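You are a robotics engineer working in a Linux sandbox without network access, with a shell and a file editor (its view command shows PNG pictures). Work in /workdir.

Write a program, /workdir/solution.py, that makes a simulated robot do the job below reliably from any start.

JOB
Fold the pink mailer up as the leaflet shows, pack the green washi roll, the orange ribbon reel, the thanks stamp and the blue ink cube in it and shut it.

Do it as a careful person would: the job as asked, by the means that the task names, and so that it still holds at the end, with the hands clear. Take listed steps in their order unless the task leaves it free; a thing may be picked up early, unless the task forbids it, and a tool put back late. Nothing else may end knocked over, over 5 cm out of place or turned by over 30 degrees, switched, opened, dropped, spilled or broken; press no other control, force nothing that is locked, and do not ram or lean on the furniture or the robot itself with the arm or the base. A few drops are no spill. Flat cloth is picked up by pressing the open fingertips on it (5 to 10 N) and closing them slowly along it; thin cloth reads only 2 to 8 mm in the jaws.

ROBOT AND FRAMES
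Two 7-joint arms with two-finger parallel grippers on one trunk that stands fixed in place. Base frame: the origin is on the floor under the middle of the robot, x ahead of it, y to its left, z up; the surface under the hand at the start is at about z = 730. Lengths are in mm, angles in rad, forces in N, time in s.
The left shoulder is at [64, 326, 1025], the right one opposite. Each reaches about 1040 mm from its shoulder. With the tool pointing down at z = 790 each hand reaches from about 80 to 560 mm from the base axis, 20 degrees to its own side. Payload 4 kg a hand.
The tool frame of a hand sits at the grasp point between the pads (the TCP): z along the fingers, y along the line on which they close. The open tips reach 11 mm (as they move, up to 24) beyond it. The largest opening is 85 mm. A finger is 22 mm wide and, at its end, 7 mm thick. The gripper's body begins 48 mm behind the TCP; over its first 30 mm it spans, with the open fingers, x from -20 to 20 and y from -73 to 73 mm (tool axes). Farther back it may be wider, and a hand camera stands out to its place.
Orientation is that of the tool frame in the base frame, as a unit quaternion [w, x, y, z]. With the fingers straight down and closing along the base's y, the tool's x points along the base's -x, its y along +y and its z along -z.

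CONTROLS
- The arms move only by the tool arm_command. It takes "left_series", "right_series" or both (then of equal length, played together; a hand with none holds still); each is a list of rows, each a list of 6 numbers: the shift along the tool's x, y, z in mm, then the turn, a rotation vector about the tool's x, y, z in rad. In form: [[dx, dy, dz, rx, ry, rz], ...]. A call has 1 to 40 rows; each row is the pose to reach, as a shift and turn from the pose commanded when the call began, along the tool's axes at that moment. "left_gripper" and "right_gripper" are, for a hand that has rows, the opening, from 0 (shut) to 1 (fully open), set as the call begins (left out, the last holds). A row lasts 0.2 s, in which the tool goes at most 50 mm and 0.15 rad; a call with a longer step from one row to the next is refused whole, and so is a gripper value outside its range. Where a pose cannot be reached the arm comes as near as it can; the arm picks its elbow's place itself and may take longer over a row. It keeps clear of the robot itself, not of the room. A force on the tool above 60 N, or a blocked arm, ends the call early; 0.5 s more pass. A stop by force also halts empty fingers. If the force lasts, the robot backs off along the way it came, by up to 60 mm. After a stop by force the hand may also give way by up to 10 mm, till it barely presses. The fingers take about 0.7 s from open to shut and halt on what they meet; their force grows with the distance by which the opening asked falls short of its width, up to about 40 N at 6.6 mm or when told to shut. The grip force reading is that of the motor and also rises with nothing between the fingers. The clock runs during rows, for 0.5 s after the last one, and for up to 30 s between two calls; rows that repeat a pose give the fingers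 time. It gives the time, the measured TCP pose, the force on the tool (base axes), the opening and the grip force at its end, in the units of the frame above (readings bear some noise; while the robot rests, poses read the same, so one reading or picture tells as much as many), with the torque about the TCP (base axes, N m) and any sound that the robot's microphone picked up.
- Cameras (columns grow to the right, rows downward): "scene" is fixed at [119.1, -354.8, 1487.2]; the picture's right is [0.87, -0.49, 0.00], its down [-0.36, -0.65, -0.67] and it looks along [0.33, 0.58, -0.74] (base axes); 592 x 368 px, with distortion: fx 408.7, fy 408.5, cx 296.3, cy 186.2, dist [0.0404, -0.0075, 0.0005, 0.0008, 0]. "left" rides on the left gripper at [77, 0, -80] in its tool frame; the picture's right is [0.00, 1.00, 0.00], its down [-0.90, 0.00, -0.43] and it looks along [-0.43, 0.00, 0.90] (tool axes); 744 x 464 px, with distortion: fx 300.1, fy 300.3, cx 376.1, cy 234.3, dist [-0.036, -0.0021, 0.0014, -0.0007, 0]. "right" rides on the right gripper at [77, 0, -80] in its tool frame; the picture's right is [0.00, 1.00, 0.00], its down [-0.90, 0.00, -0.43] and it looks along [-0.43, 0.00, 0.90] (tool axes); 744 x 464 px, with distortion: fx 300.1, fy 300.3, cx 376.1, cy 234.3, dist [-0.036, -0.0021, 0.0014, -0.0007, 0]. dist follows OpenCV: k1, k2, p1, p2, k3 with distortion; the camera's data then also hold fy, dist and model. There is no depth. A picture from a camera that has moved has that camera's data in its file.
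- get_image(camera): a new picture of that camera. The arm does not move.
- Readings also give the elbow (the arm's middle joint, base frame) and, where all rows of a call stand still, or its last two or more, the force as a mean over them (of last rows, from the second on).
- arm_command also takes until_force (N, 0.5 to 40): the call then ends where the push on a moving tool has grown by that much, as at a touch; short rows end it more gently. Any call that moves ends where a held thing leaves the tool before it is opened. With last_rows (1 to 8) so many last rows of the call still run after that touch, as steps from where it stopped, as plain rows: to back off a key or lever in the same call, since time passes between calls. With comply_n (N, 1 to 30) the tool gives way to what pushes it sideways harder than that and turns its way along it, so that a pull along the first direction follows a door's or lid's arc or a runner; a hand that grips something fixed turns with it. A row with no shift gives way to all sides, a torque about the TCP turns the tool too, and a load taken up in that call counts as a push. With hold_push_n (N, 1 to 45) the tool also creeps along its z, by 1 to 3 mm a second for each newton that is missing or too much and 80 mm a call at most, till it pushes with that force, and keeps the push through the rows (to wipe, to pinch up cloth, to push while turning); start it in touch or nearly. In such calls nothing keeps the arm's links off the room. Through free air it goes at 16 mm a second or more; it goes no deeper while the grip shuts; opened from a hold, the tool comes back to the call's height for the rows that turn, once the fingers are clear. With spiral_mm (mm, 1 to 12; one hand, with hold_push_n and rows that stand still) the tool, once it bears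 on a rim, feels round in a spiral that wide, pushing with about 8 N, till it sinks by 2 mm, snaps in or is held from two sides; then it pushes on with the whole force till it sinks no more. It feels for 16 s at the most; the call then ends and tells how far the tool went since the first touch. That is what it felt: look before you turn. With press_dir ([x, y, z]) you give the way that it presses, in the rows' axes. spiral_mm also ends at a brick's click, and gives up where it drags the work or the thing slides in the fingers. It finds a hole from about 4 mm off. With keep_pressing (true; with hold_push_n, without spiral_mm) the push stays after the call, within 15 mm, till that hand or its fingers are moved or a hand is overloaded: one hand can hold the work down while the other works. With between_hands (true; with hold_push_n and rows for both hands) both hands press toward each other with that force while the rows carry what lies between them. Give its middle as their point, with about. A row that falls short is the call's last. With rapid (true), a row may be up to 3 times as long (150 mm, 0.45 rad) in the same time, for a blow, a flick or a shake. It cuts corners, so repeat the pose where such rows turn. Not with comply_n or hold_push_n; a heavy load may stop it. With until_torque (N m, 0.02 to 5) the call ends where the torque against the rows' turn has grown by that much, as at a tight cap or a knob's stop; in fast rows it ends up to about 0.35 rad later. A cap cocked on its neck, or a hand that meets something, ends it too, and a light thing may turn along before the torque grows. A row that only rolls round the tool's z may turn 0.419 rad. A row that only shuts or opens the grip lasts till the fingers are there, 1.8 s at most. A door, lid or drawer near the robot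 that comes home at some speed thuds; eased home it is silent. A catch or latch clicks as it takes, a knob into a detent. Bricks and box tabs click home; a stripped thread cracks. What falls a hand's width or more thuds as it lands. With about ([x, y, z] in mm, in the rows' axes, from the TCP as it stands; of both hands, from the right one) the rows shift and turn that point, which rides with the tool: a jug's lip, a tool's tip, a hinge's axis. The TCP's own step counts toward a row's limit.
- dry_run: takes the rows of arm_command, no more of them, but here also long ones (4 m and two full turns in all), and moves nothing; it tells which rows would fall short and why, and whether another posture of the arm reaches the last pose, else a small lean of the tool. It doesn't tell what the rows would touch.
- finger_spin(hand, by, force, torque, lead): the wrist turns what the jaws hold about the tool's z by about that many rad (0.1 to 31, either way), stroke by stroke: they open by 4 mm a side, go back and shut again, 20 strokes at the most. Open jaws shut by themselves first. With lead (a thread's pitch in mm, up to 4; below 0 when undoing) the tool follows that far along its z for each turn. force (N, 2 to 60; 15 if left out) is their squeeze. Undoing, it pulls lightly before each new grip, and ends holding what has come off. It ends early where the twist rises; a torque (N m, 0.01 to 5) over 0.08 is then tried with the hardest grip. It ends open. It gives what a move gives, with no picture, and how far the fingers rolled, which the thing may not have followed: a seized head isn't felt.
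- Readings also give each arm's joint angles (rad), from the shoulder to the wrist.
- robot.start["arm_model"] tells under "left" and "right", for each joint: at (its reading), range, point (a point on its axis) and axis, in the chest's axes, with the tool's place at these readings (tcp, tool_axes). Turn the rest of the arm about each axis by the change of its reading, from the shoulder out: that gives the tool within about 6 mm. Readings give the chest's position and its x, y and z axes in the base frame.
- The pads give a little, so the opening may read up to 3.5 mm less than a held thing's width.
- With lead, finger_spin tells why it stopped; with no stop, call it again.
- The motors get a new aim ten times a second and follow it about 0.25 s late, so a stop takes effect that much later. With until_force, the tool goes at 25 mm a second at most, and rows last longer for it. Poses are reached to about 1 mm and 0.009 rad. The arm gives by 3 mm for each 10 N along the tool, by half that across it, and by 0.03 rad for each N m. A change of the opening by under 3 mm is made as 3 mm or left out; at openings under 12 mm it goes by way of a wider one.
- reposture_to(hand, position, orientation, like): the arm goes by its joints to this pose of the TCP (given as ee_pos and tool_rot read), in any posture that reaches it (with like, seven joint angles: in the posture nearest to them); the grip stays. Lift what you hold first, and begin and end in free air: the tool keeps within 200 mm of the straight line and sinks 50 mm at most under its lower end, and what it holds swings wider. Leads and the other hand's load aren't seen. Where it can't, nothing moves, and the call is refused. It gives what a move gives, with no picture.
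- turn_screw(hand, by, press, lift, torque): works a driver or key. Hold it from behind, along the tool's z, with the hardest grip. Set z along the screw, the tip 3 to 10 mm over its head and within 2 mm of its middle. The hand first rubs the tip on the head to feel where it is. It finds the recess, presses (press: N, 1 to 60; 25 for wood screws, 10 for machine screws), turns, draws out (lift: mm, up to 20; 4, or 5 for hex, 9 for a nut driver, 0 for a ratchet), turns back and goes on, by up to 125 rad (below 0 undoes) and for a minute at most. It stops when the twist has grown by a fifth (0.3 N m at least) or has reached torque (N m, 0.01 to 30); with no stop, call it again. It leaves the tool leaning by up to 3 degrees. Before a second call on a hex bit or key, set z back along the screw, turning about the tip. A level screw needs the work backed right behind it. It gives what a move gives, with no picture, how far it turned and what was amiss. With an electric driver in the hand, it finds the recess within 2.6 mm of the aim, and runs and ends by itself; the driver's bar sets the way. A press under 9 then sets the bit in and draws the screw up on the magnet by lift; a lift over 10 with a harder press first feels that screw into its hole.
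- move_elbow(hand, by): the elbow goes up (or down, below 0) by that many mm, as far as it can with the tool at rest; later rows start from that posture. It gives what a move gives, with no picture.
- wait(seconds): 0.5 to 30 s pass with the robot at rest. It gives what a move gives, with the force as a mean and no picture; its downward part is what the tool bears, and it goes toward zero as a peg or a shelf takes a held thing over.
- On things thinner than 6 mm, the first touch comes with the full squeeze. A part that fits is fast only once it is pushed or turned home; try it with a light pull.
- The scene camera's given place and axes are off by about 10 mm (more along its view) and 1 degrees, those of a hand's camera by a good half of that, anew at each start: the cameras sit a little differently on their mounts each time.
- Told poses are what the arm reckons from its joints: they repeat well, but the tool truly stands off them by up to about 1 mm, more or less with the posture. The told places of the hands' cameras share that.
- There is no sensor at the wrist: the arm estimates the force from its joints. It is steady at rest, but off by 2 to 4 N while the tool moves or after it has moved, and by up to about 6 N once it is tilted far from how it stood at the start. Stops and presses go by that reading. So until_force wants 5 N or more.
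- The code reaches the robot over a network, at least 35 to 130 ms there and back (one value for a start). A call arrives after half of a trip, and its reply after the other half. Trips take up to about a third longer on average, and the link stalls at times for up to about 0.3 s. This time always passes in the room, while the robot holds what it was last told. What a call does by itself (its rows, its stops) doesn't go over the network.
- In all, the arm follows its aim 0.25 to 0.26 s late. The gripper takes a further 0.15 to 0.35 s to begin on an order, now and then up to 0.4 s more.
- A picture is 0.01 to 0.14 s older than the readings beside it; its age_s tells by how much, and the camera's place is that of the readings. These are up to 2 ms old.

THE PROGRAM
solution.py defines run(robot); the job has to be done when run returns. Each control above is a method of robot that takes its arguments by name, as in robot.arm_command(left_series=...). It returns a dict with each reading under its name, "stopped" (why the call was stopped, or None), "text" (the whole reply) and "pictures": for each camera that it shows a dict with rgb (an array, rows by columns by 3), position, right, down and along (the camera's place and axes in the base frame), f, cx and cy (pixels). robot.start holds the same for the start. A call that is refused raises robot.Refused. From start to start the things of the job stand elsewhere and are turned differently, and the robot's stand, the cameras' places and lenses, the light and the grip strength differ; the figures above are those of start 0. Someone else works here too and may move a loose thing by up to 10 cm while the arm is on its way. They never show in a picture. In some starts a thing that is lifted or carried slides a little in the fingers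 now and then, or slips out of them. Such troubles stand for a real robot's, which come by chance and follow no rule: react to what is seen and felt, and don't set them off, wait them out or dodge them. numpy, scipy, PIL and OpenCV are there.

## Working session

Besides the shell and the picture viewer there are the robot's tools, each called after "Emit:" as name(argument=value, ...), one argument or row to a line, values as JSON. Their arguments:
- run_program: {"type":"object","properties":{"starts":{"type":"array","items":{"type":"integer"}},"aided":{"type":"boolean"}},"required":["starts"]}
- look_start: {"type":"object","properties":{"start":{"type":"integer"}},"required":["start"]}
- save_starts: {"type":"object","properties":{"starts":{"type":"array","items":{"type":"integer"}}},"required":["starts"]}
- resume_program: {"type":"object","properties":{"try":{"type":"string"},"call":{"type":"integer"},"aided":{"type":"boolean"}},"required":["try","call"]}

Start 0 reads:
clock: 0.0
left_ee_pos: [472.3, 268.4, 1020.6]
left_tool_rot: [0.0, 0.0, 1.0, 0.0]
left_ft_force: [0.0, 0.0, 0.0]
left_ft_torque: [0.0, 0.0, 0.0]
left_gripper_width: 85.2
left_grasp_force: 0.2
left_joint angles: [2.409, -0.841, 1.45, 1.632, 0.834, 1.62, 2.178]
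left_elbow: [297.1, 529.1, 1309.9]
right_ee_pos: [534.4, -96.8, 1017.3]
right_tool_rot: [0.001, 0.0, 1.0, 0.0]
right_ft_force: [0.0, 0.0, 0.0]
right_ft_torque: [0.0, 0.0, 0.0]
right_gripper_width: 85.2
right_grasp_force: 0.1
right_joint angles: [0.145, 0.618, -0.593, 1.19, 0.333, 1.426, 2.445]
right_elbow: [298.9, -302.2, 1370.1]
chest position: [0.2, 0.1, 1024.9]
chest axes: [[1.0, 0.0, 0.0], [0.0, 1.0, 0.0], [0.0, 0.0, 1.0]]
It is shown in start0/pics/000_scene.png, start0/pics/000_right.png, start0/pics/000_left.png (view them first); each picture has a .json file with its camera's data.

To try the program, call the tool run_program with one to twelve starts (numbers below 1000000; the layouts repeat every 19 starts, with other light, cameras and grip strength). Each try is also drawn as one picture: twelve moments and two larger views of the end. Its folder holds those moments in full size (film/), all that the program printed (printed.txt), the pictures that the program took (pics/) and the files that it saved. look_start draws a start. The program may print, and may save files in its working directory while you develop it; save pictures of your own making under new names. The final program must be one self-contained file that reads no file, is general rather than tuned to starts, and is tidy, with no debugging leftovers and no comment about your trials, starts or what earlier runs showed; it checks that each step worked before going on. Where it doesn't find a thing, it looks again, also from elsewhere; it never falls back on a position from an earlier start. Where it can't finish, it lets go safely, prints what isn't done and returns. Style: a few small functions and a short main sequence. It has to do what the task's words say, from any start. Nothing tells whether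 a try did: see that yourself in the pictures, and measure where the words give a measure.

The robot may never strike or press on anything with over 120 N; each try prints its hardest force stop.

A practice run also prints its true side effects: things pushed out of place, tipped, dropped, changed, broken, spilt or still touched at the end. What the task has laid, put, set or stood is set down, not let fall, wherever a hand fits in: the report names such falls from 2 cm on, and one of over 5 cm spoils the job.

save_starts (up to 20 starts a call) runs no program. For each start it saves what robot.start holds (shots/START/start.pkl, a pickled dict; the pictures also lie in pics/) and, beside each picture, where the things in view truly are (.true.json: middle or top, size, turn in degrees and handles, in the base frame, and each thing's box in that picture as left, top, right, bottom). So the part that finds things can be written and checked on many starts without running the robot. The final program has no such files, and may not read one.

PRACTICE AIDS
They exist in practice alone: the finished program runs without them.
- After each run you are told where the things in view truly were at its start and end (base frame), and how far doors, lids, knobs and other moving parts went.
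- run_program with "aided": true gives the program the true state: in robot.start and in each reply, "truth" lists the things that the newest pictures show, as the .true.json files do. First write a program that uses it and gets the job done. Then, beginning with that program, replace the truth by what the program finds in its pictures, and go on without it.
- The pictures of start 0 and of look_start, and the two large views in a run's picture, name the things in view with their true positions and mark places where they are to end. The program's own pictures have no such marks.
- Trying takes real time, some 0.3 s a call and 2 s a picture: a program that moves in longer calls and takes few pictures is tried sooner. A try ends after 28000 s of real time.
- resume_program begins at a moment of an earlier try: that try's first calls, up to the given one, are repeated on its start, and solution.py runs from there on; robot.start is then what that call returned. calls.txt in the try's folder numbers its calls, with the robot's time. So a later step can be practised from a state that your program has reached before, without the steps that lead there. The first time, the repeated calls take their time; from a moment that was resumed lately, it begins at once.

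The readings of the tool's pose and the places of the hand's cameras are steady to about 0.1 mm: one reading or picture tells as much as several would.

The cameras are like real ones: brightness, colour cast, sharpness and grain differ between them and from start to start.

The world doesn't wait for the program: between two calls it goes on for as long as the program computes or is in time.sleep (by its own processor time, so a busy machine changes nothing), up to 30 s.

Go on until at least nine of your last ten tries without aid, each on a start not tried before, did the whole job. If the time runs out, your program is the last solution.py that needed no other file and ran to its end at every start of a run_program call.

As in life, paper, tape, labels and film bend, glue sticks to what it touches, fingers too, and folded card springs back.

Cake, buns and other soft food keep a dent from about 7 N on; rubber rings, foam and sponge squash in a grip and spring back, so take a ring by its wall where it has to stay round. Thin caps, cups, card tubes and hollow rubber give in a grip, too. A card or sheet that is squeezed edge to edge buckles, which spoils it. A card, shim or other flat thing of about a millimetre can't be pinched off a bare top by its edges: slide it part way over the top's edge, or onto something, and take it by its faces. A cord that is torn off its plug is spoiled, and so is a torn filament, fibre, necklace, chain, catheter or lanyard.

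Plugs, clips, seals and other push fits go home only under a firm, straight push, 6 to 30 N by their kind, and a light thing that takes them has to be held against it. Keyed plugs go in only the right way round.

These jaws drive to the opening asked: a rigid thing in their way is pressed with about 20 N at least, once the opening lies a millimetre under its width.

```bash
cd /workdir; ls -laR . | head -50; cat start0/pics/*.json; nproc; free -g; python3 -c "import cv2, scipy, numpy, sys; print(cv2.__version__, scipy.__version__, numpy.__version__, sys.version)"
```

```text
.:
total 16
drwxr-xr-x  4 agent agent 4096 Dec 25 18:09 .
drwxr-xr-x 22 root  root  4096 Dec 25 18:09 ..
drwxr-xr-x  2 agent agent 4096 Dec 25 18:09 pics
drwxr-xr-x  3 agent agent 4096 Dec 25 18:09 start0

./pics:
total 8
drwxr-xr-x 2 agent agent 4096 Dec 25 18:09 .
drwxr-xr-x 4 agent agent 4096 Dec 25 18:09 ..

./start0:
total 12
drwxr-xr-x 3 agent agent 4096 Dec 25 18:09 .
drwxr-xr-x 4 agent agent 4096 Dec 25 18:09 ..
drwxr-xr-x 2 agent agent 4096 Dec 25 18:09 pics

./start0/pics:
total 1292
drwxr-xr-x 2 agent agent   4096 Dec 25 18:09 .
drwxr-xr-x 3 agent agent   4096 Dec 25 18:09 ..
-rw-r--r-- 1 agent agent    270 Jan  1  1970 000_left.json
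-rw-r--r-- 1 agent agent 453341 Jan  1  1970 000_left.png
-rw-r--r-- 1 agent agent    273 Jan  1  1970 000_right.json
-rw-r--r-- 1 agent agent 519320 Jan  1  1970 000_right.png
-rw-r--r-- 1 agent agent    273 Jan  1  1970 000_scene.json
-rw-r--r-- 1 agent agent 326044 Jan  1  1970 000_scene.png
{"position": [395.9, 268.7, 1100.3], "right": [0.0018, 1.0, 0.0], "down": [0.9029, -0.0017, 0.4299], "along": [0.4299, -0.0007, -0.9029], "f": 300.1, "cx": 376.1, "cy": 234.3, "fy": 300.3, "dist": [-0.036, -0.0021, 0.0014, -0.0007, 0], "model": "radial", "age_s": 0.094}{"position": [457.1, -97.7, 1098.1], "right": [0.0011, 1.0, 0.0004], "down": [0.9025, -0.0012, 0.4306], "along": [0.4306, -0.0001, -0.9025], "f": 300.1, "cx": 376.1, "cy": 234.3, "fy": 300.3, "dist": [-0.036, -0.0021, 0.0014, -0.0007, 0], "model": "radial", "age_s": 0.099}{"position": [119.1, -354.8, 1487.2], "right": [0.8729, -0.4878, 0.0], "down": [-0.3633, -0.65, -0.6674], "along": [0.3256, 0.5826, -0.7447], "f": 408.7, "cx": 296.3, "cy": 186.2, "fy": 408.5, "dist": [0.0404, -0.0075, 0.0005, 0.0008, 0], "model": "radial", "age_s": 0.084}2
               total        used        free      shared  buff/cache   available
Mem:               3           0           3           0           0           3
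Swap:              0           0           0
4.12.0 1.16.1 2.3.5 3.13.15 (main, Aug  5 2026, 12:25:43) [GCC 15.3.0]
```

View /workdir/start0/pics/000_scene.png

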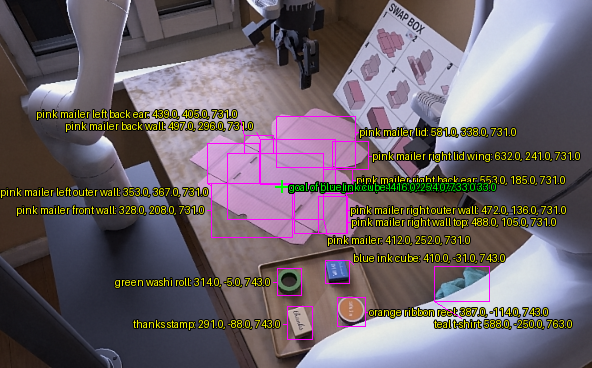

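View /workdir/start0/pics/000_right.png

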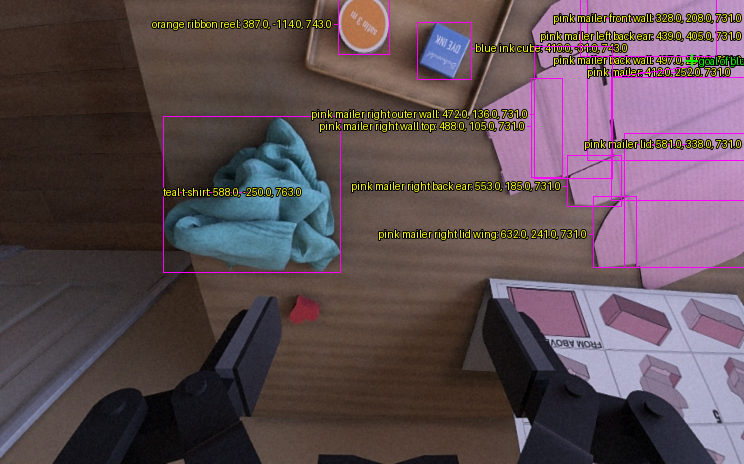

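View /workdir/start0/pics/000_left.png

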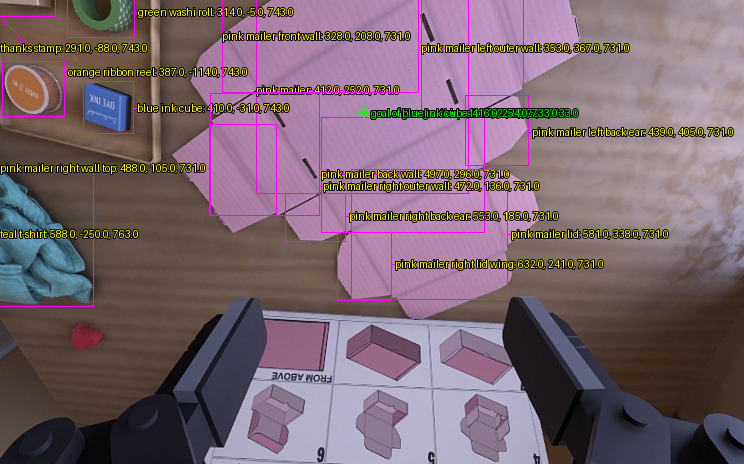

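Emit:
save_starts(
  starts=[0,1,2,3,4,5,6,7,8,9,10,11,12,13,14,15,16,17,18],
)

```text
shots/0: start.pkl, pics/000_scene.true.json, pics/000_right.true.json, pics/000_left.true.json
shots/1: start.pkl, pics/000_scene.true.json, pics/000_right.true.json, pics/000_left.true.json
shots/2: start.pkl, pics/000_scene.true.json, pics/000_right.true.json, pics/000_left.true.json
shots/3: start.pkl, pics/000_scene.true.json, pics/000_right.true.json, pics/000_left.true.json
shots/4: start.pkl, pics/000_scene.true.json, pics/000_right.true.json, pics/000_left.true.json
shots/5: start.pkl, pics/000_scene.true.json, pics/000_right.true.json, pics/000_left.true.json
shots/6: start.pkl, pics/000_scene.true.json, pics/000_right.true.json, pics/000_left.true.json
shots/7: start.pkl, pics/000_scene.true.json, pics/000_right.true.json, pics/000_left.true.json
shots/8: start.pkl, pics/000_scene.true.json, pics/000_right.true.json, pics/000_left.true.json
shots/9: start.pkl, pics/000_scene.true.json, pics/000_right.true.json, pics/000_left.true.json
shots/10: start.pkl, pics/000_scene.true.json, pics/000_right.true.json, pics/000_left.true.json
shots/11: start.pkl, pics/000_scene.true.json, pics/000_right.true.json, pics/000_left.true.json
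shots/12: start.pkl, pics/000_scene.true.json, pics/000_right.true.json, pics/000_left.true.json
shots/13: start.pkl, pics/000_scene.true.json, pics/000_right.true.json, pics/000_left.true.json
shots/14: start.pkl, pics/000_scene.true.json, pics/000_right.true.json, pics/000_left.true.json
shots/15: start.pkl, pics/000_scene.true.json, pics/000_right.true.json, pics/000_left.true.json
shots/16: start.pkl, pics/000_scene.true.json, pics/000_right.true.json, pics/000_left.true.json
shots/17: start.pkl, pics/000_scene.true.json, pics/000_right.true.json, pics/000_left.true.json
shots/18: start.pkl, pics/000_scene.true.json, pics/000_right.true.json, pics/000_left.true.json
```

```bash
cd /workdir; ls -R shots/0; for c in scene left right; do cat shots/0/pics/000_$c.true.json; echo; done; python3 -c "
import pickle
d=pickle.load(open('shots/0/start.pkl','rb'))
for k,v in d.items():
    if k=='pictures':
        for c,p in v.items(): print(c,{a:(b if a!='rgb' else b.shape) for a,b in p.items()})
    else: print(k,v)
"
```

```text
shots/0:
pics
start.pkl

shots/0/pics:
000_left.json
000_left.png
000_left.true.json
000_right.json
000_right.png
000_right.true.json
000_scene.json
000_scene.png
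000_scene.true.json
{"time_s": 0.0, "things": [{"name": "pink mailer", "centre": [412.0, 252.0, 731.0], "size": [196.0, 128.0, 3.0], "yaw": -63.0, "tilt": 0, "foot_top_z": [730.0, 733.0], "box": [227, 153, 323, 219]}, {"name": "green washi roll", "centre": [314.0, -5.0, 743.0], "size": [49.0, 47.0, 18.0], "yaw": 75.0, "tilt": 0, "foot_top_z": [734.0, 752.0], "box": [277, 268, 301, 295]}, {"name": "pink mailer inside", "top": [416.0, 254.0, 733.0], "size": [152.0, 101.0], "yaw": -63.0}, {"name": "orange ribbon reel", "centre": [387.0, -114.0, 743.0], "size": [50.0, 50.0, 18.0], "yaw": -125.0, "tilt": 0, "foot_top_z": [734.0, 752.0], "box": [337, 297, 365, 326]}, {"name": "thanks stamp", "centre": [291.0, -88.0, 743.0], "size": [50.0, 34.0, 19.0], "yaw": -99.0, "tilt": 0, "foot_top_z": [734.0, 753.0], "box": [287, 306, 312, 339]}, {"name": "blue ink cube", "centre": [410.0, -31.0, 743.0], "size": [40.0, 40.0, 18.0], "yaw": -111.0, "tilt": 0, "foot_top_z": [734.0, 752.0], "box": [325, 260, 349, 283]}, {"name": "pink mailer back wall", "centre": [497.0, 296.0, 731.0], "moves": "turns", "axis": [0.46, -0.89, 0.0], "pivot": [469.0, 281.0, 731.0], "now": -0.0, "shut_open": [90.0, 0.0], "box": [260, 139, 335, 184]}, {"name": "teal t-shirt", "centre": [588.0, -250.0, 763.0], "corners": [[476.0, -214.0, 742.0], [571.0, -329.0, 800.0], [682.0, -309.0, 734.0], [653.0, -151.0, 741.0]], "top_z": 834.0, "own_corners": [[509.0, -197.0, 732.0], [684.0, -177.0, 735.0], [655.0, -245.0, 731.0], [566.0, -253.0, 731.0]], "lies_open": 0.18, "neck": [652.0, -267.0, 732.0], "box": [434, 266, 489, 301]}, {"name": "pink mailer right back ear", "centre": [553.0, 185.0, 731.0], "handles": [[560.0, 162.0, 731.0]], "moves": "turns", "axis": [-0.89, -0.46, 0.0], "pivot": [541.0, 211.0, 731.0], "now": 0.0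, "shut_open": [90.0, 0.0], "box": [323, 169, 352, 193]}, {"name": "pink mailer lid", "centre": [581.0, 338.0, 731.0], "moves": "turns", "axis": [0.46, -0.89, 0.0], "pivot": [525.0, 310.0, 731.0], "now": -0.0, "shut_open": [90.0, 0.0], "box": [276, 116, 355, 167]}, {"name": "pink mailer right outer wall", "centre": [472.0, 136.0, 731.0], "moves": "turns", "axis": [-0.89, -0.46, 0.0], "pivot": [457.0, 164.0, 731.0], "now": 0.0, "shut_open": [90.0, 0.0], "box": [294, 184, 346, 233]}, {"name": "pink mailer left back ear", "centre": [439.0, 405.0, 731.0], "handles": [[425.0, 424.0, 731.0]], "moves": "turns", "axis": [0.89, 0.46, 0.0], "pivot": [454.0, 380.0, 731.0], "now": 0.0, "shut_open": [90.0, 0.0], "box": [244, 135, 273, 153]}, {"name": "pink mailer left outer wall", "centre": [353.0, 367.0, 731.0], "moves": "turns", "axis": [0.89, 0.46, 0.0], "pivot": [367.0, 339.0, 731.0], "now": 0.0, "shut_open": [90.0, 0.0], "box": [207, 143, 259, 183]}, {"name": "pink mailer front wall", "centre": [328.0, 208.0, 731.0], "moves": "turns", "axis": [-0.46, 0.89, 0.0], "pivot": [355.0, 222.0, 731.0], "now": 0.0, "shut_open": [90.0, 0.0], "box": [211, 183, 292, 237]}, {"name": "pink mailer right lid wing", "centre": [632.0, 241.0, 731.0], "handles": [[655.0, 227.0, 731.0]], "moves": "turns", "axis": [-0.89, -0.46, 0.0], "pivot": [619.0, 260.0, 731.0], "now": 0.0, "shut_open": [90.0, 0.0], "box": [332, 141, 368, 169]}, {"name": "pink mailer right wall top", "centre": [488.0, 105.0, 731.0], "moves": "turns", "axis": [-0.89, -0.46, 0.0], "pivot": [486.0, 108.0, 731.0], "now": 0.0, "shut_open": [90.0, 0.0], "box": [318, 196, 347, 233]}]}
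{"time_s": 0.0, "things": [{"name": "pink mailer", "centre": [412.0, 252.0, 731.0], "size": [196.0, 128.0, 3.0], "yaw": -63.0, "tilt": 0, "foot_top_z": [730.0, 733.0], "box": [256, -7, 468, 193]}, {"name": "green washi roll", "centre": [314.0, -5.0, 743.0], "size": [49.0, 47.0, 18.0], "yaw": 75.0, "tilt": 0, "foot_top_z": [734.0, 752.0], "box": [67, -17, 134, 37]}, {"name": "pink mailer inside", "top": [416.0, 254.0, 733.0], "size": [152.0, 101.0], "yaw": -63.0}, {"name": "orange ribbon reel", "centre": [387.0, -114.0, 743.0], "size": [50.0, 50.0, 18.0], "yaw": -125.0, "tilt": 0, "foot_top_z": [734.0, 752.0], "box": [2, 61, 64, 116]}, {"name": "thanks stamp", "centre": [291.0, -88.0, 743.0], "size": [50.0, 34.0, 19.0], "yaw": -99.0, "tilt": 0, "foot_top_z": [734.0, 753.0], "box": [-6, -9, 55, 16]}, {"name": "blue ink cube", "centre": [410.0, -31.0, 743.0], "size": [40.0, 40.0, 18.0], "yaw": -111.0, "tilt": 0, "foot_top_z": [734.0, 752.0], "box": [83, 81, 133, 133]}, {"name": "pink mailer back wall", "centre": [497.0, 296.0, 731.0], "moves": "turns", "axis": [0.46, -0.89, 0.0], "pivot": [469.0, 281.0, 731.0], "now": -0.0, "shut_open": [90.0, 0.0], "box": [321, 117, 484, 232]}, {"name": "teal t-shirt", "centre": [588.0, -250.0, 763.0], "corners": [[476.0, -214.0, 742.0], [571.0, -329.0, 800.0], [682.0, -309.0, 734.0], [653.0, -151.0, 741.0]], "top_z": 834.0, "own_corners": [[509.0, -197.0, 732.0], [684.0, -177.0, 735.0], [655.0, -245.0, 731.0], [566.0, -253.0, 731.0]], "lies_open": 0.18, "neck": [652.0, -267.0, 732.0], "box": [-21, 167, 93, 306]}, {"name": "pink mailer right back ear", "centre": [553.0, 185.0, 731.0], "handles": [[560.0, 162.0, 731.0]], "moves": "turns", "axis": [-0.89, -0.46, 0.0], "pivot": [541.0, 211.0, 731.0], "now": 0.0, "shut_open": [90.0, 0.0], "box":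 [285, 193, 345, 241]}, {"name": "pink mailer lid", "centre": [581.0, 338.0, 731.0], "moves": "turns", "axis": [0.46, -0.89, 0.0], "pivot": [525.0, 310.0, 731.0], "now": -0.0, "shut_open": [90.0, 0.0], "box": [351, 169, 507, 299]}, {"name": "pink mailer right outer wall", "centre": [472.0, 136.0, 731.0], "moves": "turns", "axis": [-0.89, -0.46, 0.0], "pivot": [457.0, 164.0, 731.0], "now": 0.0, "shut_open": [90.0, 0.0], "box": [210, 93, 319, 215]}, {"name": "pink mailer left back ear", "centre": [439.0, 405.0, 731.0], "handles": [[425.0, 424.0, 731.0]], "moves": "turns", "axis": [0.89, 0.46, 0.0], "pivot": [454.0, 380.0, 731.0], "now": 0.0, "shut_open": [90.0, 0.0], "box": [465, 95, 528, 165]}, {"name": "pink mailer left outer wall", "centre": [353.0, 367.0, 731.0], "moves": "turns", "axis": [0.89, 0.46, 0.0], "pivot": [367.0, 339.0, 731.0], "now": 0.0, "shut_open": [90.0, 0.0], "box": [421, -25, 523, 116]}, {"name": "pink mailer front wall", "centre": [328.0, 208.0, 731.0], "moves": "turns", "axis": [-0.46, 0.89, 0.0], "pivot": [355.0, 222.0, 731.0], "now": 0.0, "shut_open": [90.0, 0.0], "box": [222, -25, 418, 92]}, {"name": "pink mailer right lid wing", "centre": [632.0, 241.0, 731.0], "handles": [[655.0, 227.0, 731.0]], "moves": "turns", "axis": [-0.89, -0.46, 0.0], "pivot": [619.0, 260.0, 731.0], "now": 0.0, "shut_open": [90.0, 0.0], "box": [337, 232, 391, 300]}, {"name": "pink mailer right wall top", "centre": [488.0, 105.0, 731.0], "moves": "turns", "axis": [-0.89, -0.46, 0.0], "pivot": [486.0, 108.0, 731.0], "now": 0.0, "shut_open": [90.0, 0.0], "box": [209, 124, 276, 215]}]}
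{"time_s": 0.0, "things": [{"name": "pink mailer", "centre": [412.0, 252.0, 731.0], "size": [196.0, 128.0, 3.0], "yaw": -63.0, "tilt": 0, "foot_top_z": [730.0, 733.0], "box": [587, -19, 769, 160]}, {"name": "green washi roll", "centre": [314.0, -5.0, 743.0], "size": [49.0, 47.0, 18.0], "yaw": 75.0, "tilt": 0, "foot_top_z": [734.0, 752.0]}, {"name": "pink mailer inside", "top": [416.0, 254.0, 733.0], "size": [152.0, 101.0], "yaw": -63.0}, {"name": "orange ribbon reel", "centre": [387.0, -114.0, 743.0], "size": [50.0, 50.0, 18.0], "yaw": -125.0, "tilt": 0, "foot_top_z": [734.0, 752.0], "box": [338, -6, 389, 54]}, {"name": "thanks stamp", "centre": [291.0, -88.0, 743.0], "size": [50.0, 34.0, 19.0], "yaw": -99.0, "tilt": 0, "foot_top_z": [734.0, 753.0]}, {"name": "blue ink cube", "centre": [410.0, -31.0, 743.0], "size": [40.0, 40.0, 18.0], "yaw": -111.0, "tilt": 0, "foot_top_z": [734.0, 752.0], "box": [417, 22, 471, 79]}, {"name": "pink mailer back wall", "centre": [497.0, 296.0, 731.0], "moves": "turns", "axis": [0.46, -0.89, 0.0], "pivot": [469.0, 281.0, 731.0], "now": -0.0, "shut_open": [90.0, 0.0], "box": [611, 77, 769, 200]}, {"name": "teal t-shirt", "centre": [588.0, -250.0, 763.0], "corners": [[476.0, -214.0, 742.0], [571.0, -329.0, 800.0], [682.0, -309.0, 734.0], [653.0, -151.0, 741.0]], "top_z": 834.0, "own_corners": [[509.0, -197.0, 732.0], [684.0, -177.0, 735.0], [655.0, -245.0, 731.0], [566.0, -253.0, 731.0]], "lies_open": 0.18, "neck": [652.0, -267.0, 732.0], "box": [163, 116, 340, 272]}, {"name": "pink mailer right back ear", "centre": [553.0, 185.0, 731.0], "handles": [[560.0, 162.0, 731.0]], "moves": "turns", "axis": [-0.89, -0.46, 0.0], "pivot": [541.0, 211.0, 731.0], "now": 0.0, "shut_open": [90.0, 0.0], "box": [567, 155, 621, 206]}, {"name": "pink mailer lid",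 "centre": [581.0, 338.0, 731.0], "moves": "turns", "axis": [0.46, -0.89, 0.0], "pivot": [525.0, 310.0, 731.0], "now": -0.0, "shut_open": [90.0, 0.0], "box": [624, 133, 759, 267]}, {"name": "pink mailer right outer wall", "centre": [472.0, 136.0, 731.0], "moves": "turns", "axis": [-0.89, -0.46, 0.0], "pivot": [457.0, 164.0, 731.0], "now": 0.0, "shut_open": [90.0, 0.0], "box": [534, 46, 612, 178]}, {"name": "pink mailer left back ear", "centre": [439.0, 405.0, 731.0], "handles": [[425.0, 424.0, 731.0]], "moves": "turns", "axis": [0.89, 0.46, 0.0], "pivot": [454.0, 380.0, 731.0], "now": 0.0, "shut_open": [90.0, 0.0], "box": [759, 88, 768, 135]}, {"name": "pink mailer left outer wall", "centre": [353.0, 367.0, 731.0], "moves": "turns", "axis": [0.89, 0.46, 0.0], "pivot": [367.0, 339.0, 731.0], "now": 0.0, "shut_open": [90.0, 0.0]}, {"name": "pink mailer front wall", "centre": [328.0, 208.0, 731.0], "moves": "turns", "axis": [-0.46, 0.89, 0.0], "pivot": [355.0, 222.0, 731.0], "now": 0.0, "shut_open": [90.0, 0.0], "box": [580, -19, 716, 56]}, {"name": "pink mailer right lid wing", "centre": [632.0, 241.0, 731.0], "handles": [[655.0, 227.0, 731.0]], "moves": "turns", "axis": [-0.89, -0.46, 0.0], "pivot": [619.0, 260.0, 731.0], "now": 0.0, "shut_open": [90.0, 0.0], "box": [593, 196, 636, 267]}, {"name": "pink mailer right wall top", "centre": [488.0, 105.0, 731.0], "moves": "turns", "axis": [-0.89, -0.46, 0.0], "pivot": [486.0, 108.0, 731.0], "now": 0.0, "shut_open": [90.0, 0.0], "box": [531, 78, 562, 177]}]}
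stopped None
text clock: 0.0
left_ee_pos: [472.3, 268.4, 1020.6]
left_tool_rot: [0.0, 0.0, 1.0, 0.0]
left_ft_force: [0.0, 0.0, 0.0]
left_ft_torque: [0.0, 0.0, 0.0]
left_gripper_width: 85.2
left_grasp_force: 0.2
left_joint angles: [2.409, -0.841, 1.45, 1.632, 0.834, 1.62, 2.178]
left_elbow: [297.1, 529.1, 1309.9]
right_ee_pos: [534.4, -96.8, 1017.3]
right_tool_rot: [0.001, 0.0, 1.0, 0.0]
right_ft_force: [0.0, 0.0, 0.0]
right_ft_torque: [0.0, 0.0, 0.0]
right_gripper_width: 85.2
right_grasp_force: 0.1
right_joint angles: [0.145, 0.618, -0.593, 1.19, 0.333, 1.426, 2.445]
right_elbow: [298.9, -302.2, 1370.1]
chest position: [0.2, 0.1, 1024.9]
chest axes: [[1.0, 0.0, 0.0], [0.0, 1.0, 0.0], [0.0, 0.0, 1.0]]
clock 0.0
left_ee_pos [472.3, 268.4, 1020.6]
left_tool_rot [0.0, 0.0, 1.0, 0.0]
left_ft_force [0.0, 0.0, 0.0]
left_ft_torque [0.0, 0.0, 0.0]
left_gripper_width 85.2
left_grasp_force 0.2
left_joint angles [2.409, -0.841, 1.45, 1.632, 0.834, 1.62, 2.178]
left_elbow [297.1, 529.1, 1309.9]
right_ee_pos [534.4, -96.8, 1017.3]
right_tool_rot [0.001, 0.0, 1.0, 0.0]
right_ft_force [0.0, 0.0, 0.0]
right_ft_torque [0.0, 0.0, 0.0]
right_gripper_width 85.2
right_grasp_force 0.1
right_joint angles [0.145, 0.618, -0.593, 1.19, 0.333, 1.426, 2.445]
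right_elbow [298.9, -302.2, 1370.1]
chest position [0.2, 0.1, 1024.9]
chest axes [[1.0, 0.0, 0.0], [0.0, 1.0, 0.0], [0.0, 0.0, 1.0]]
scene {'position': array([ 119.1, -354.8, 1487.2]), 'right': array([ 0.8729, -0.4878,  0.    ]), 'down': array([-0.3633, -0.65  , -0.6674]), 'along': array([ 0.3256,  0.5826, -0.7447]), 'f': 408.7, 'cx': 296.3, 'cy': 186.2, 'fy': 408.5, 'dist': array([ 0.0404, -0.0075,  0.0005,  0.0008,  0.    ]), 'model': 'radial', 'age_s': 0.084, 'rgb': (368, 592, 3)}
right {'position': array([ 457.1,  -97.7, 1098.1]), 'right': array([1.1e-03, 1.0e+00, 4.0e-04]), 'down': array([ 0.9025, -0.0012,  0.4306]), 'along': array([ 4.306e-01, -1.000e-04, -9.025e-01]), 'f': 300.1, 'cx': 376.1, 'cy': 234.3, 'fy': 300.3, 'dist': array([-0.036 , -0.0021,  0.0014, -0.0007,  0.    ]), 'model': 'radial', 'age_s': 0.099, 'rgb': (464, 744, 3)}
left {'position': array([ 395.9,  268.7, 1100.3]), 'right': array([0.0018, 1.    , 0.    ]), 'down': array([ 0.9029, -0.0017,  0.4299]), 'along': array([ 4.299e-01, -7.000e-04, -9.029e-01]), 'f': 300.1, 'cx': 376.1, 'cy': 234.3, 'fy': 300.3, 'dist': array([-0.036 , -0.0021,  0.0014, -0.0007,  0.    ]), 'model': 'radial', 'age_s': 0.094, 'rgb': (464, 744, 3)}
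arm_model {'left': {'at': [2.4089, -0.84073, 1.45054, 1.63206, 0.83427, 1.61897, 2.17782], 'range': [[-3.05433, 3.05433], [-2.19911, 2.19911], [-3.05433, 3.05433], [0.03491, 2.53073], [-3.05433, 3.05433], [-2.04204, 2.04204], [-3.05433, 3.05433]], 'point': [[60.0, 330.0, -128.4], [63.6, 326.0, 0.0], [184.4, 426.1, 140.3], [297.3, 528.7, 285.4], [412.3, 355.4, 300.1], [472.5, 268.4, 305.3], [472.4, 268.3, 137.8]], 'axis': [[0.0, 0.0, -1.0], [0.6689, -0.7433, 0.0], [0.5539, 0.4984, 0.667], [0.5724, 0.3538, -0.7397], [0.5696, -0.8205, 0.0484], [0.8215, 0.5702, 0.0004], [0.0005, 0.0, -1.0]], 'slides': [False, False, False, False, False, False, False], 'tcp': [472.5, 268.3, -4.2], 'tool_axes': [[-1.0, 0.0003, -0.0005], [0.0003, 1.0, 0.0], [0.0005, 0.0, -1.0]]}, 'right': {'at': [0.14486, 0.61802, -0.59289, 1.19014, 0.33388, 1.42576, 2.44538], 'range': [[-3.05433, 3.05433], [-2.19911, 2.19911], [-3.05433, 3.05433], [0.03491, 2.53073], [-3.05433, 3.05433], [-2.04204, 2.04204], [-3.05433, 3.05433]], 'point': [[60.0, -330.0, -128.4], [60.8, -335.3, 0.0], [182.3, -324.0, 171.5], [299.3, -301.6, 345.0], [453.9, -164.4, 317.2], [534.2, -97.0, 302.0], [534.3, -96.8, 134.5]], 'axis': [[0.0, 0.0, 1.0], [-0.1444, 0.9895, 0.0], [-0.5734, -0.0837, -0.815], [-0.5704, 0.7549, 0.3238], [-0.759, -0.6351, 0.1434], [-0.6418, 0.7669, -0.0006], [-0.0013, -0.0003, 1.0]], 'slides': [False, False, False, False, False, False, False], 'tcp': [534.5, -96.8, -7.5], 'tool_axes': [[-1.0, -0.0005, -0.0013], [-0.0005, 1.0, 0.0003], [0.0013, 0.0003, -1.0]]}}
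```

```bash
cd /workdir; mkdir -p tmp; cat > tmp/mont.py <<'E'
import sys, cv2, numpy as np
def mont(files, cols, out, scale=1.0, labels=None):
    ims=[cv2.imread(f) if isinstance(f,str) else f for f in files]
    ims=[cv2.resize(i,None,fx=scale,fy=scale,interpolation=cv2.INTER_AREA if scale<1 else cv2.INTER_CUBIC) for i in ims]
    h=max(i.shape[0] for i in ims); w=max(i.shape[1] for i in ims)
    rows=(len(ims)+cols-1)//cols
    M=np.zeros((rows*h,cols*w,3),np.uint8)
    for k,i in enumerate(ims):
        r,c=divmod(k,cols); M[r*h:r*h+i.shape[0],c*w:c*w+i.shape[1]]=i
        if labels: cv2.putText(M,str(labels[k]),(c*w+4,r*h+16),0,0.55,(0,255,255),2)
    cv2.imwrite(out,M)
E
python3 -c "
import sys; sys.path.insert(0,'tmp')
from mont import mont
mont([f'shots/{i}/pics/000_scene.png' for i in range(0,9)],3,'tmp/a.png',1,list(range(0,9)))
mont([f'shots/{i}/pics/000_scene.png' for i in range(9,19)],3,'tmp/b.png',1,list(range(9,19)))
import json
for i in range(19):
    th={}
    for c in ['scene','left','right']:
        for t in json.load(open(f'shots/{i}/pics/000_{c}.true.json'))['things']: th[t['name']]=t
    print(i)
    for n,t in th.items():
        if 'moves' not in t: print('   ',n,t.get('centre',t.get('top')),t.get('size'),t.get('yaw'))
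"
```

```text
0
    pink mailer [412.0, 252.0, 731.0] [196.0, 128.0, 3.0] -63.0
    green washi roll [314.0, -5.0, 743.0] [49.0, 47.0, 18.0] 75.0
    pink mailer inside [416.0, 254.0, 733.0] [152.0, 101.0] -63.0
    orange ribbon reel [387.0, -114.0, 743.0] [50.0, 50.0, 18.0] -125.0
    thanks stamp [291.0, -88.0, 743.0] [50.0, 34.0, 19.0] -99.0
    blue ink cube [410.0, -31.0, 743.0] [40.0, 40.0, 18.0] -111.0
    teal t-shirt [588.0, -250.0, 763.0] None None
1
    pink mailer [462.0, 262.0, 731.0] [196.0, 128.0, 3.0] -88.0
    green washi roll [425.0, -50.0, 743.0] [49.0, 47.0, 18.0] 96.0
    pink mailer inside [466.0, 262.0, 733.0] [152.0, 101.0] -88.0
    orange ribbon reel [533.0, -125.0, 743.0] [50.0, 50.0, 18.0] -104.0
    thanks stamp [434.0, -135.0, 743.0] [50.0, 34.0, 19.0] -78.0
    blue ink cube [524.0, -39.0, 743.0] [40.0, 40.0, 18.0] -90.0
    bamboo tray [479.0, -87.0, 737.0] [190.0, 210.0, 14.0] -84.0
2
    pink mailer [407.0, 174.0, 731.0] [196.0, 128.0, 3.0] -108.0
    green washi roll [363.0, -150.0, 743.0] [49.0, 47.0, 18.0] 87.0
    pink mailer inside [411.0, 173.0, 733.0] [152.0, 101.0] -108.0
    orange ribbon reel [459.0, -241.0, 743.0] [50.0, 50.0, 18.0] -113.0
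    thanks stamp [359.0, -236.0, 743.0] [50.0, 34.0, 19.0] -87.0
    blue ink cube [463.0, -155.0, 743.0] [40.0, 40.0, 18.0] -99.0
    bamboo tray [411.0, -196.0, 737.0] [190.0, 210.0, 14.0] -93.0
3
    pink mailer [415.0, 193.0, 731.0] [196.0, 128.0, 3.0] -75.0
    green washi roll [344.0, -119.0, 743.0] [49.0, 47.0, 18.0] 104.0
    pink mailer inside [419.0, 194.0, 733.0] [152.0, 101.0] -75.0
    orange ribbon reel [461.0, -179.0, 743.0] [50.0, 50.0, 18.0] -96.0
    thanks stamp [364.0, -202.0, 743.0] [50.0, 34.0, 19.0] -70.0
    blue ink cube [441.0, -95.0, 743.0] [40.0, 40.0, 18.0] -82.0
4
    pink mailer [439.0, 280.0, 731.0] [196.0, 128.0, 3.0] -102.0
    green washi roll [504.0, -35.0, 743.0] [49.0, 47.0, 18.0] 85.0
    pink mailer inside [442.0, 279.0, 733.0] [152.0, 101.0] -102.0
    orange ribbon reel [596.0, -130.0, 743.0] [50.0, 50.0, 18.0] -115.0
    thanks stamp [496.0, -121.0, 743.0] [50.0, 34.0, 19.0] -89.0
    blue ink cube [604.0, -45.0, 743.0] [40.0, 40.0, 18.0] -101.0
    bamboo tray [550.0, -83.0, 737.0] [190.0, 210.0, 14.0] -95.0
    teal t-shirt [638.0, -299.0, 763.0] None None
5
    pink mailer [460.0, 176.0, 731.0] [196.0, 128.0, 3.0] -98.0
    green washi roll [417.0, -289.0, 743.0] [49.0, 47.0, 18.0] -179.0
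    pink mailer inside [464.0, 175.0, 733.0] [152.0, 101.0] -98.0
    orange ribbon reel [500.0, -187.0, 743.0] [50.0, 50.0, 18.0] -19.0
    thanks stamp [503.0, -287.0, 743.0] [50.0, 34.0, 19.0] 7.0
    blue ink cube [414.0, -189.0, 743.0] [40.0, 40.0, 18.0] -5.0
    teal t-shirt [688.0, -349.0, 763.0] None None
    bamboo tray [458.0, -238.0, 737.0] [190.0, 210.0, 14.0] 1.0
6
    pink mailer [405.0, 230.0, 731.0] [196.0, 128.0, 3.0] -84.0
    green washi roll [380.0, -218.0, 743.0] [49.0, 47.0, 18.0] -92.0
    pink mailer inside [409.0, 230.0, 733.0] [152.0, 101.0] -84.0
    orange ribbon reel [283.0, -128.0, 743.0] [50.0, 50.0, 18.0] 68.0
    thanks stamp [383.0, -132.0, 743.0] [50.0, 34.0, 19.0] 94.0
    blue ink cube [280.0, -214.0, 743.0] [40.0, 40.0, 18.0] 82.0
    teal t-shirt [588.0, -250.0, 763.0] None None
    bamboo tray [331.0, -173.0, 737.0] [190.0, 210.0, 14.0] 88.0
7
    pink mailer [380.0, 278.0, 731.0] [196.0, 128.0, 3.0] -79.0
    green washi roll [324.0, -183.0, 743.0] [49.0, 47.0, 18.0] -159.0
    pink mailer inside [384.0, 278.0, 733.0] [152.0, 101.0] -79.0
    orange ribbon reel [369.0, -59.0, 743.0] [50.0, 50.0, 18.0] 1.0
    thanks stamp [405.0, -152.0, 743.0] [50.0, 34.0, 19.0] 27.0
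    blue ink cube [288.0, -90.0, 743.0] [40.0, 40.0, 18.0] 15.0
8
    pink mailer [396.0, 229.0, 731.0] [196.0, 128.0, 3.0] -105.0
    green washi roll [339.0, -98.0, 743.0] [49.0, 47.0, 18.0] 81.0
    pink mailer inside [400.0, 227.0, 733.0] [152.0, 101.0] -105.0
    orange ribbon reel [424.0, -199.0, 743.0] [50.0, 50.0, 18.0] -119.0
    thanks stamp [325.0, -182.0, 743.0] [50.0, 34.0, 19.0] -93.0
    blue ink cube [438.0, -114.0, 743.0] [40.0, 40.0, 18.0] -105.0
    teal t-shirt [588.0, -349.0, 763.0] None None
    wooden heart [749.0, -310.0, 739.0] [45.0, 40.0, 18.0] -75.0
    bamboo tray [382.0, -148.0, 737.0] [190.0, 210.0, 14.0] -99.0
9
    pink mailer [407.0, 60.0, 731.0] [196.0, 128.0, 3.0] -109.0
    green washi roll [322.0, -369.0, 743.0] [49.0, 47.0, 18.0] 170.0
    pink mailer inside [411.0, 59.0, 733.0] [152.0, 101.0] -109.0
    orange ribbon reel [425.0, -286.0, 743.0] [50.0, 50.0, 18.0] -30.0
    thanks stamp [407.0, -384.0, 743.0] [50.0, 34.0, 19.0] -4.0
    blue ink cube [340.0, -271.0, 743.0] [40.0, 40.0, 18.0] -16.0
    bamboo tray [373.0, -328.0, 737.0] [190.0, 210.0, 14.0] -10.0
10
    pink mailer [436.0, 158.0, 731.0] [196.0, 128.0, 3.0] -109.0
    green washi roll [335.0, -298.0, 743.0] [49.0, 47.0, 18.0] -175.0
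    pink mailer inside [440.0, 157.0, 733.0] [152.0, 101.0] -109.0
    orange ribbon reel [412.0, -191.0, 743.0] [50.0, 50.0, 18.0] -15.0
    thanks stamp [421.0, -291.0, 743.0] [50.0, 34.0, 19.0] 11.0
    blue ink cube [327.0, -198.0, 743.0] [40.0, 40.0, 18.0] -1.0
    teal t-shirt [638.0, -399.0, 763.0] None None
11
    pink mailer [369.0, 222.0, 731.0] [196.0, 128.0, 3.0] -96.0
    green washi roll [417.0, -210.0, 743.0] [49.0, 47.0, 18.0] -87.0
    pink mailer inside [373.0, 222.0, 733.0] [152.0, 101.0] -96.0
    orange ribbon reel [313.0, -129.0, 743.0] [50.0, 50.0, 18.0] 73.0
    thanks stamp [413.0, -124.0, 743.0] [50.0, 34.0, 19.0] 99.0
    blue ink cube [317.0, -215.0, 743.0] [40.0, 40.0, 18.0] 87.0
    teal t-shirt [588.0, -349.0, 763.0] None None
    bamboo tray [365.0, -170.0, 737.0] [190.0, 210.0, 14.0] 93.0
12
    pink mailer [400.0, 142.0, 731.0] [196.0, 128.0, 3.0] -58.0
    green washi roll [327.0, -139.0, 743.0] [49.0, 47.0, 18.0] 90.0
    pink mailer inside [403.0, 144.0, 733.0] [152.0, 101.0] -58.0
    orange ribbon reel [426.0, -225.0, 743.0] [50.0, 50.0, 18.0] -110.0
    thanks stamp [326.0, -225.0, 743.0] [50.0, 34.0, 19.0] -84.0
    blue ink cube [427.0, -139.0, 743.0] [40.0, 40.0, 18.0] -96.0
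    bamboo tray [377.0, -182.0, 737.0] [190.0, 210.0, 14.0] -90.0
    teal t-shirt [588.0, -400.0, 763.0] None None
13
    pink mailer [391.0, 138.0, 731.0] [196.0, 128.0, 3.0] -119.0
    green washi roll [327.0, -165.0, 743.0] [49.0, 47.0, 18.0] 93.0
    pink mailer inside [395.0, 136.0, 733.0] [152.0, 101.0] -119.0
    orange ribbon reel [431.0, -246.0, 743.0] [50.0, 50.0, 18.0] -107.0
    thanks stamp [331.0, -251.0, 743.0] [50.0, 34.0, 19.0] -81.0
    blue ink cube [426.0, -160.0, 743.0] [40.0, 40.0, 18.0] -93.0
    teal t-shirt [588.0, -400.0, 763.0] None None
    bamboo tray [379.0, -206.0, 737.0] [190.0, 210.0, 14.0] -87.0
    box leaflet [812.0, 93.0, 863.0] [420.0, 193.0, 265.0] -90.0
14
    pink mailer [355.0, 267.0, 731.0] [196.0, 128.0, 3.0] -81.0
    green washi roll [432.0, -180.0, 743.0] [49.0, 47.0, 18.0] -162.0
    pink mailer inside [359.0, 267.0, 733.0] [152.0, 101.0] -81.0
    orange ribbon reel [482.0, -58.0, 743.0] [50.0, 50.0, 18.0] -2.0
    thanks stamp [514.0, -153.0, 743.0] [50.0, 34.0, 19.0] 24.0
    blue ink cube [400.0, -85.0, 743.0] [40.0, 40.0, 18.0] 12.0
    bamboo tray [457.0, -119.0, 737.0] [190.0, 210.0, 14.0] 18.0
    box leaflet [855.0, 166.0, 863.0] [420.0, 193.0, 265.0] -85.0
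15
    pink mailer [390.0, 147.0, 731.0] [196.0, 128.0, 3.0] -105.0
    green washi roll [321.0, -300.0, 743.0] [49.0, 47.0, 18.0] -159.0
    pink mailer inside [394.0, 146.0, 733.0] [152.0, 101.0] -105.0
    orange ribbon reel [365.0, -176.0, 743.0] [50.0, 50.0, 18.0] 1.0
    thanks stamp [401.0, -269.0, 743.0] [50.0, 34.0, 19.0] 27.0
    blue ink cube [285.0, -207.0, 743.0] [40.0, 40.0, 18.0] 15.0
    teal t-shirt [588.0, -399.0, 763.0] None None
    box leaflet [817.0, 114.0, 863.0] [420.0, 193.0, 265.0] -108.0
16
    pink mailer [354.0, 119.0, 731.0] [196.0, 128.0, 3.0] -97.0
    green washi roll [315.0, -214.0, 743.0] [49.0, 47.0, 18.0] 94.0
    pink mailer inside [358.0, 118.0, 733.0] [152.0, 101.0] -97.0
    orange ribbon reel [420.0, -293.0, 743.0] [50.0, 50.0, 18.0] -106.0
    thanks stamp [321.0, -299.0, 743.0] [50.0, 34.0, 19.0] -80.0
    blue ink cube [415.0, -207.0, 743.0] [40.0, 40.0, 18.0] -92.0
    teal t-shirt [588.0, -450.0, 763.0] None None
    box leaflet [820.0, 50.0, 863.0] [420.0, 193.0, 265.0] -78.0
17
    pink mailer [503.0, 195.0, 732.0] [196.0, 128.0, 3.0] -101.0
    green washi roll [468.0, -145.0, 743.0] [49.0, 47.0, 18.0] -6.0
    pink mailer inside [507.0, 194.0, 733.0] [152.0, 101.0] -101.0
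    orange ribbon reel [373.0, -236.0, 743.0] [50.0, 50.0, 18.0] 154.0
    thanks stamp [382.0, -136.0, 743.0] [50.0, 34.0, 19.0] -180.0
    blue ink cube [458.0, -244.0, 743.0] [40.0, 40.0, 18.0] 168.0
    bamboo tray [420.0, -190.0, 737.0] [190.0, 210.0, 14.0] 174.0
    teal t-shirt [688.0, -350.0, 763.0] None None
18
    pink mailer [418.0, 205.0, 731.0] [196.0, 128.0, 3.0] -121.0
    green washi roll [334.0, -98.0, 743.0] [49.0, 47.0, 18.0] 85.0
    pink mailer inside [421.0, 203.0, 733.0] [152.0, 101.0] -121.0
    orange ribbon reel [427.0, -192.0, 743.0] [50.0, 50.0, 18.0] -115.0
    thanks stamp [327.0, -183.0, 743.0] [50.0, 34.0, 19.0] -89.0
    blue ink cube [434.0, -106.0, 743.0] [40.0, 40.0, 18.0] -101.0
    teal t-shirt [588.0, -350.0, 763.0] None None
    wooden heart [749.0, -310.0, 739.0] [45.0, 40.0, 18.0] -75.0
    bamboo tray [380.0, -145.0, 737.0] [190.0, 210.0, 14.0] -95.0
```

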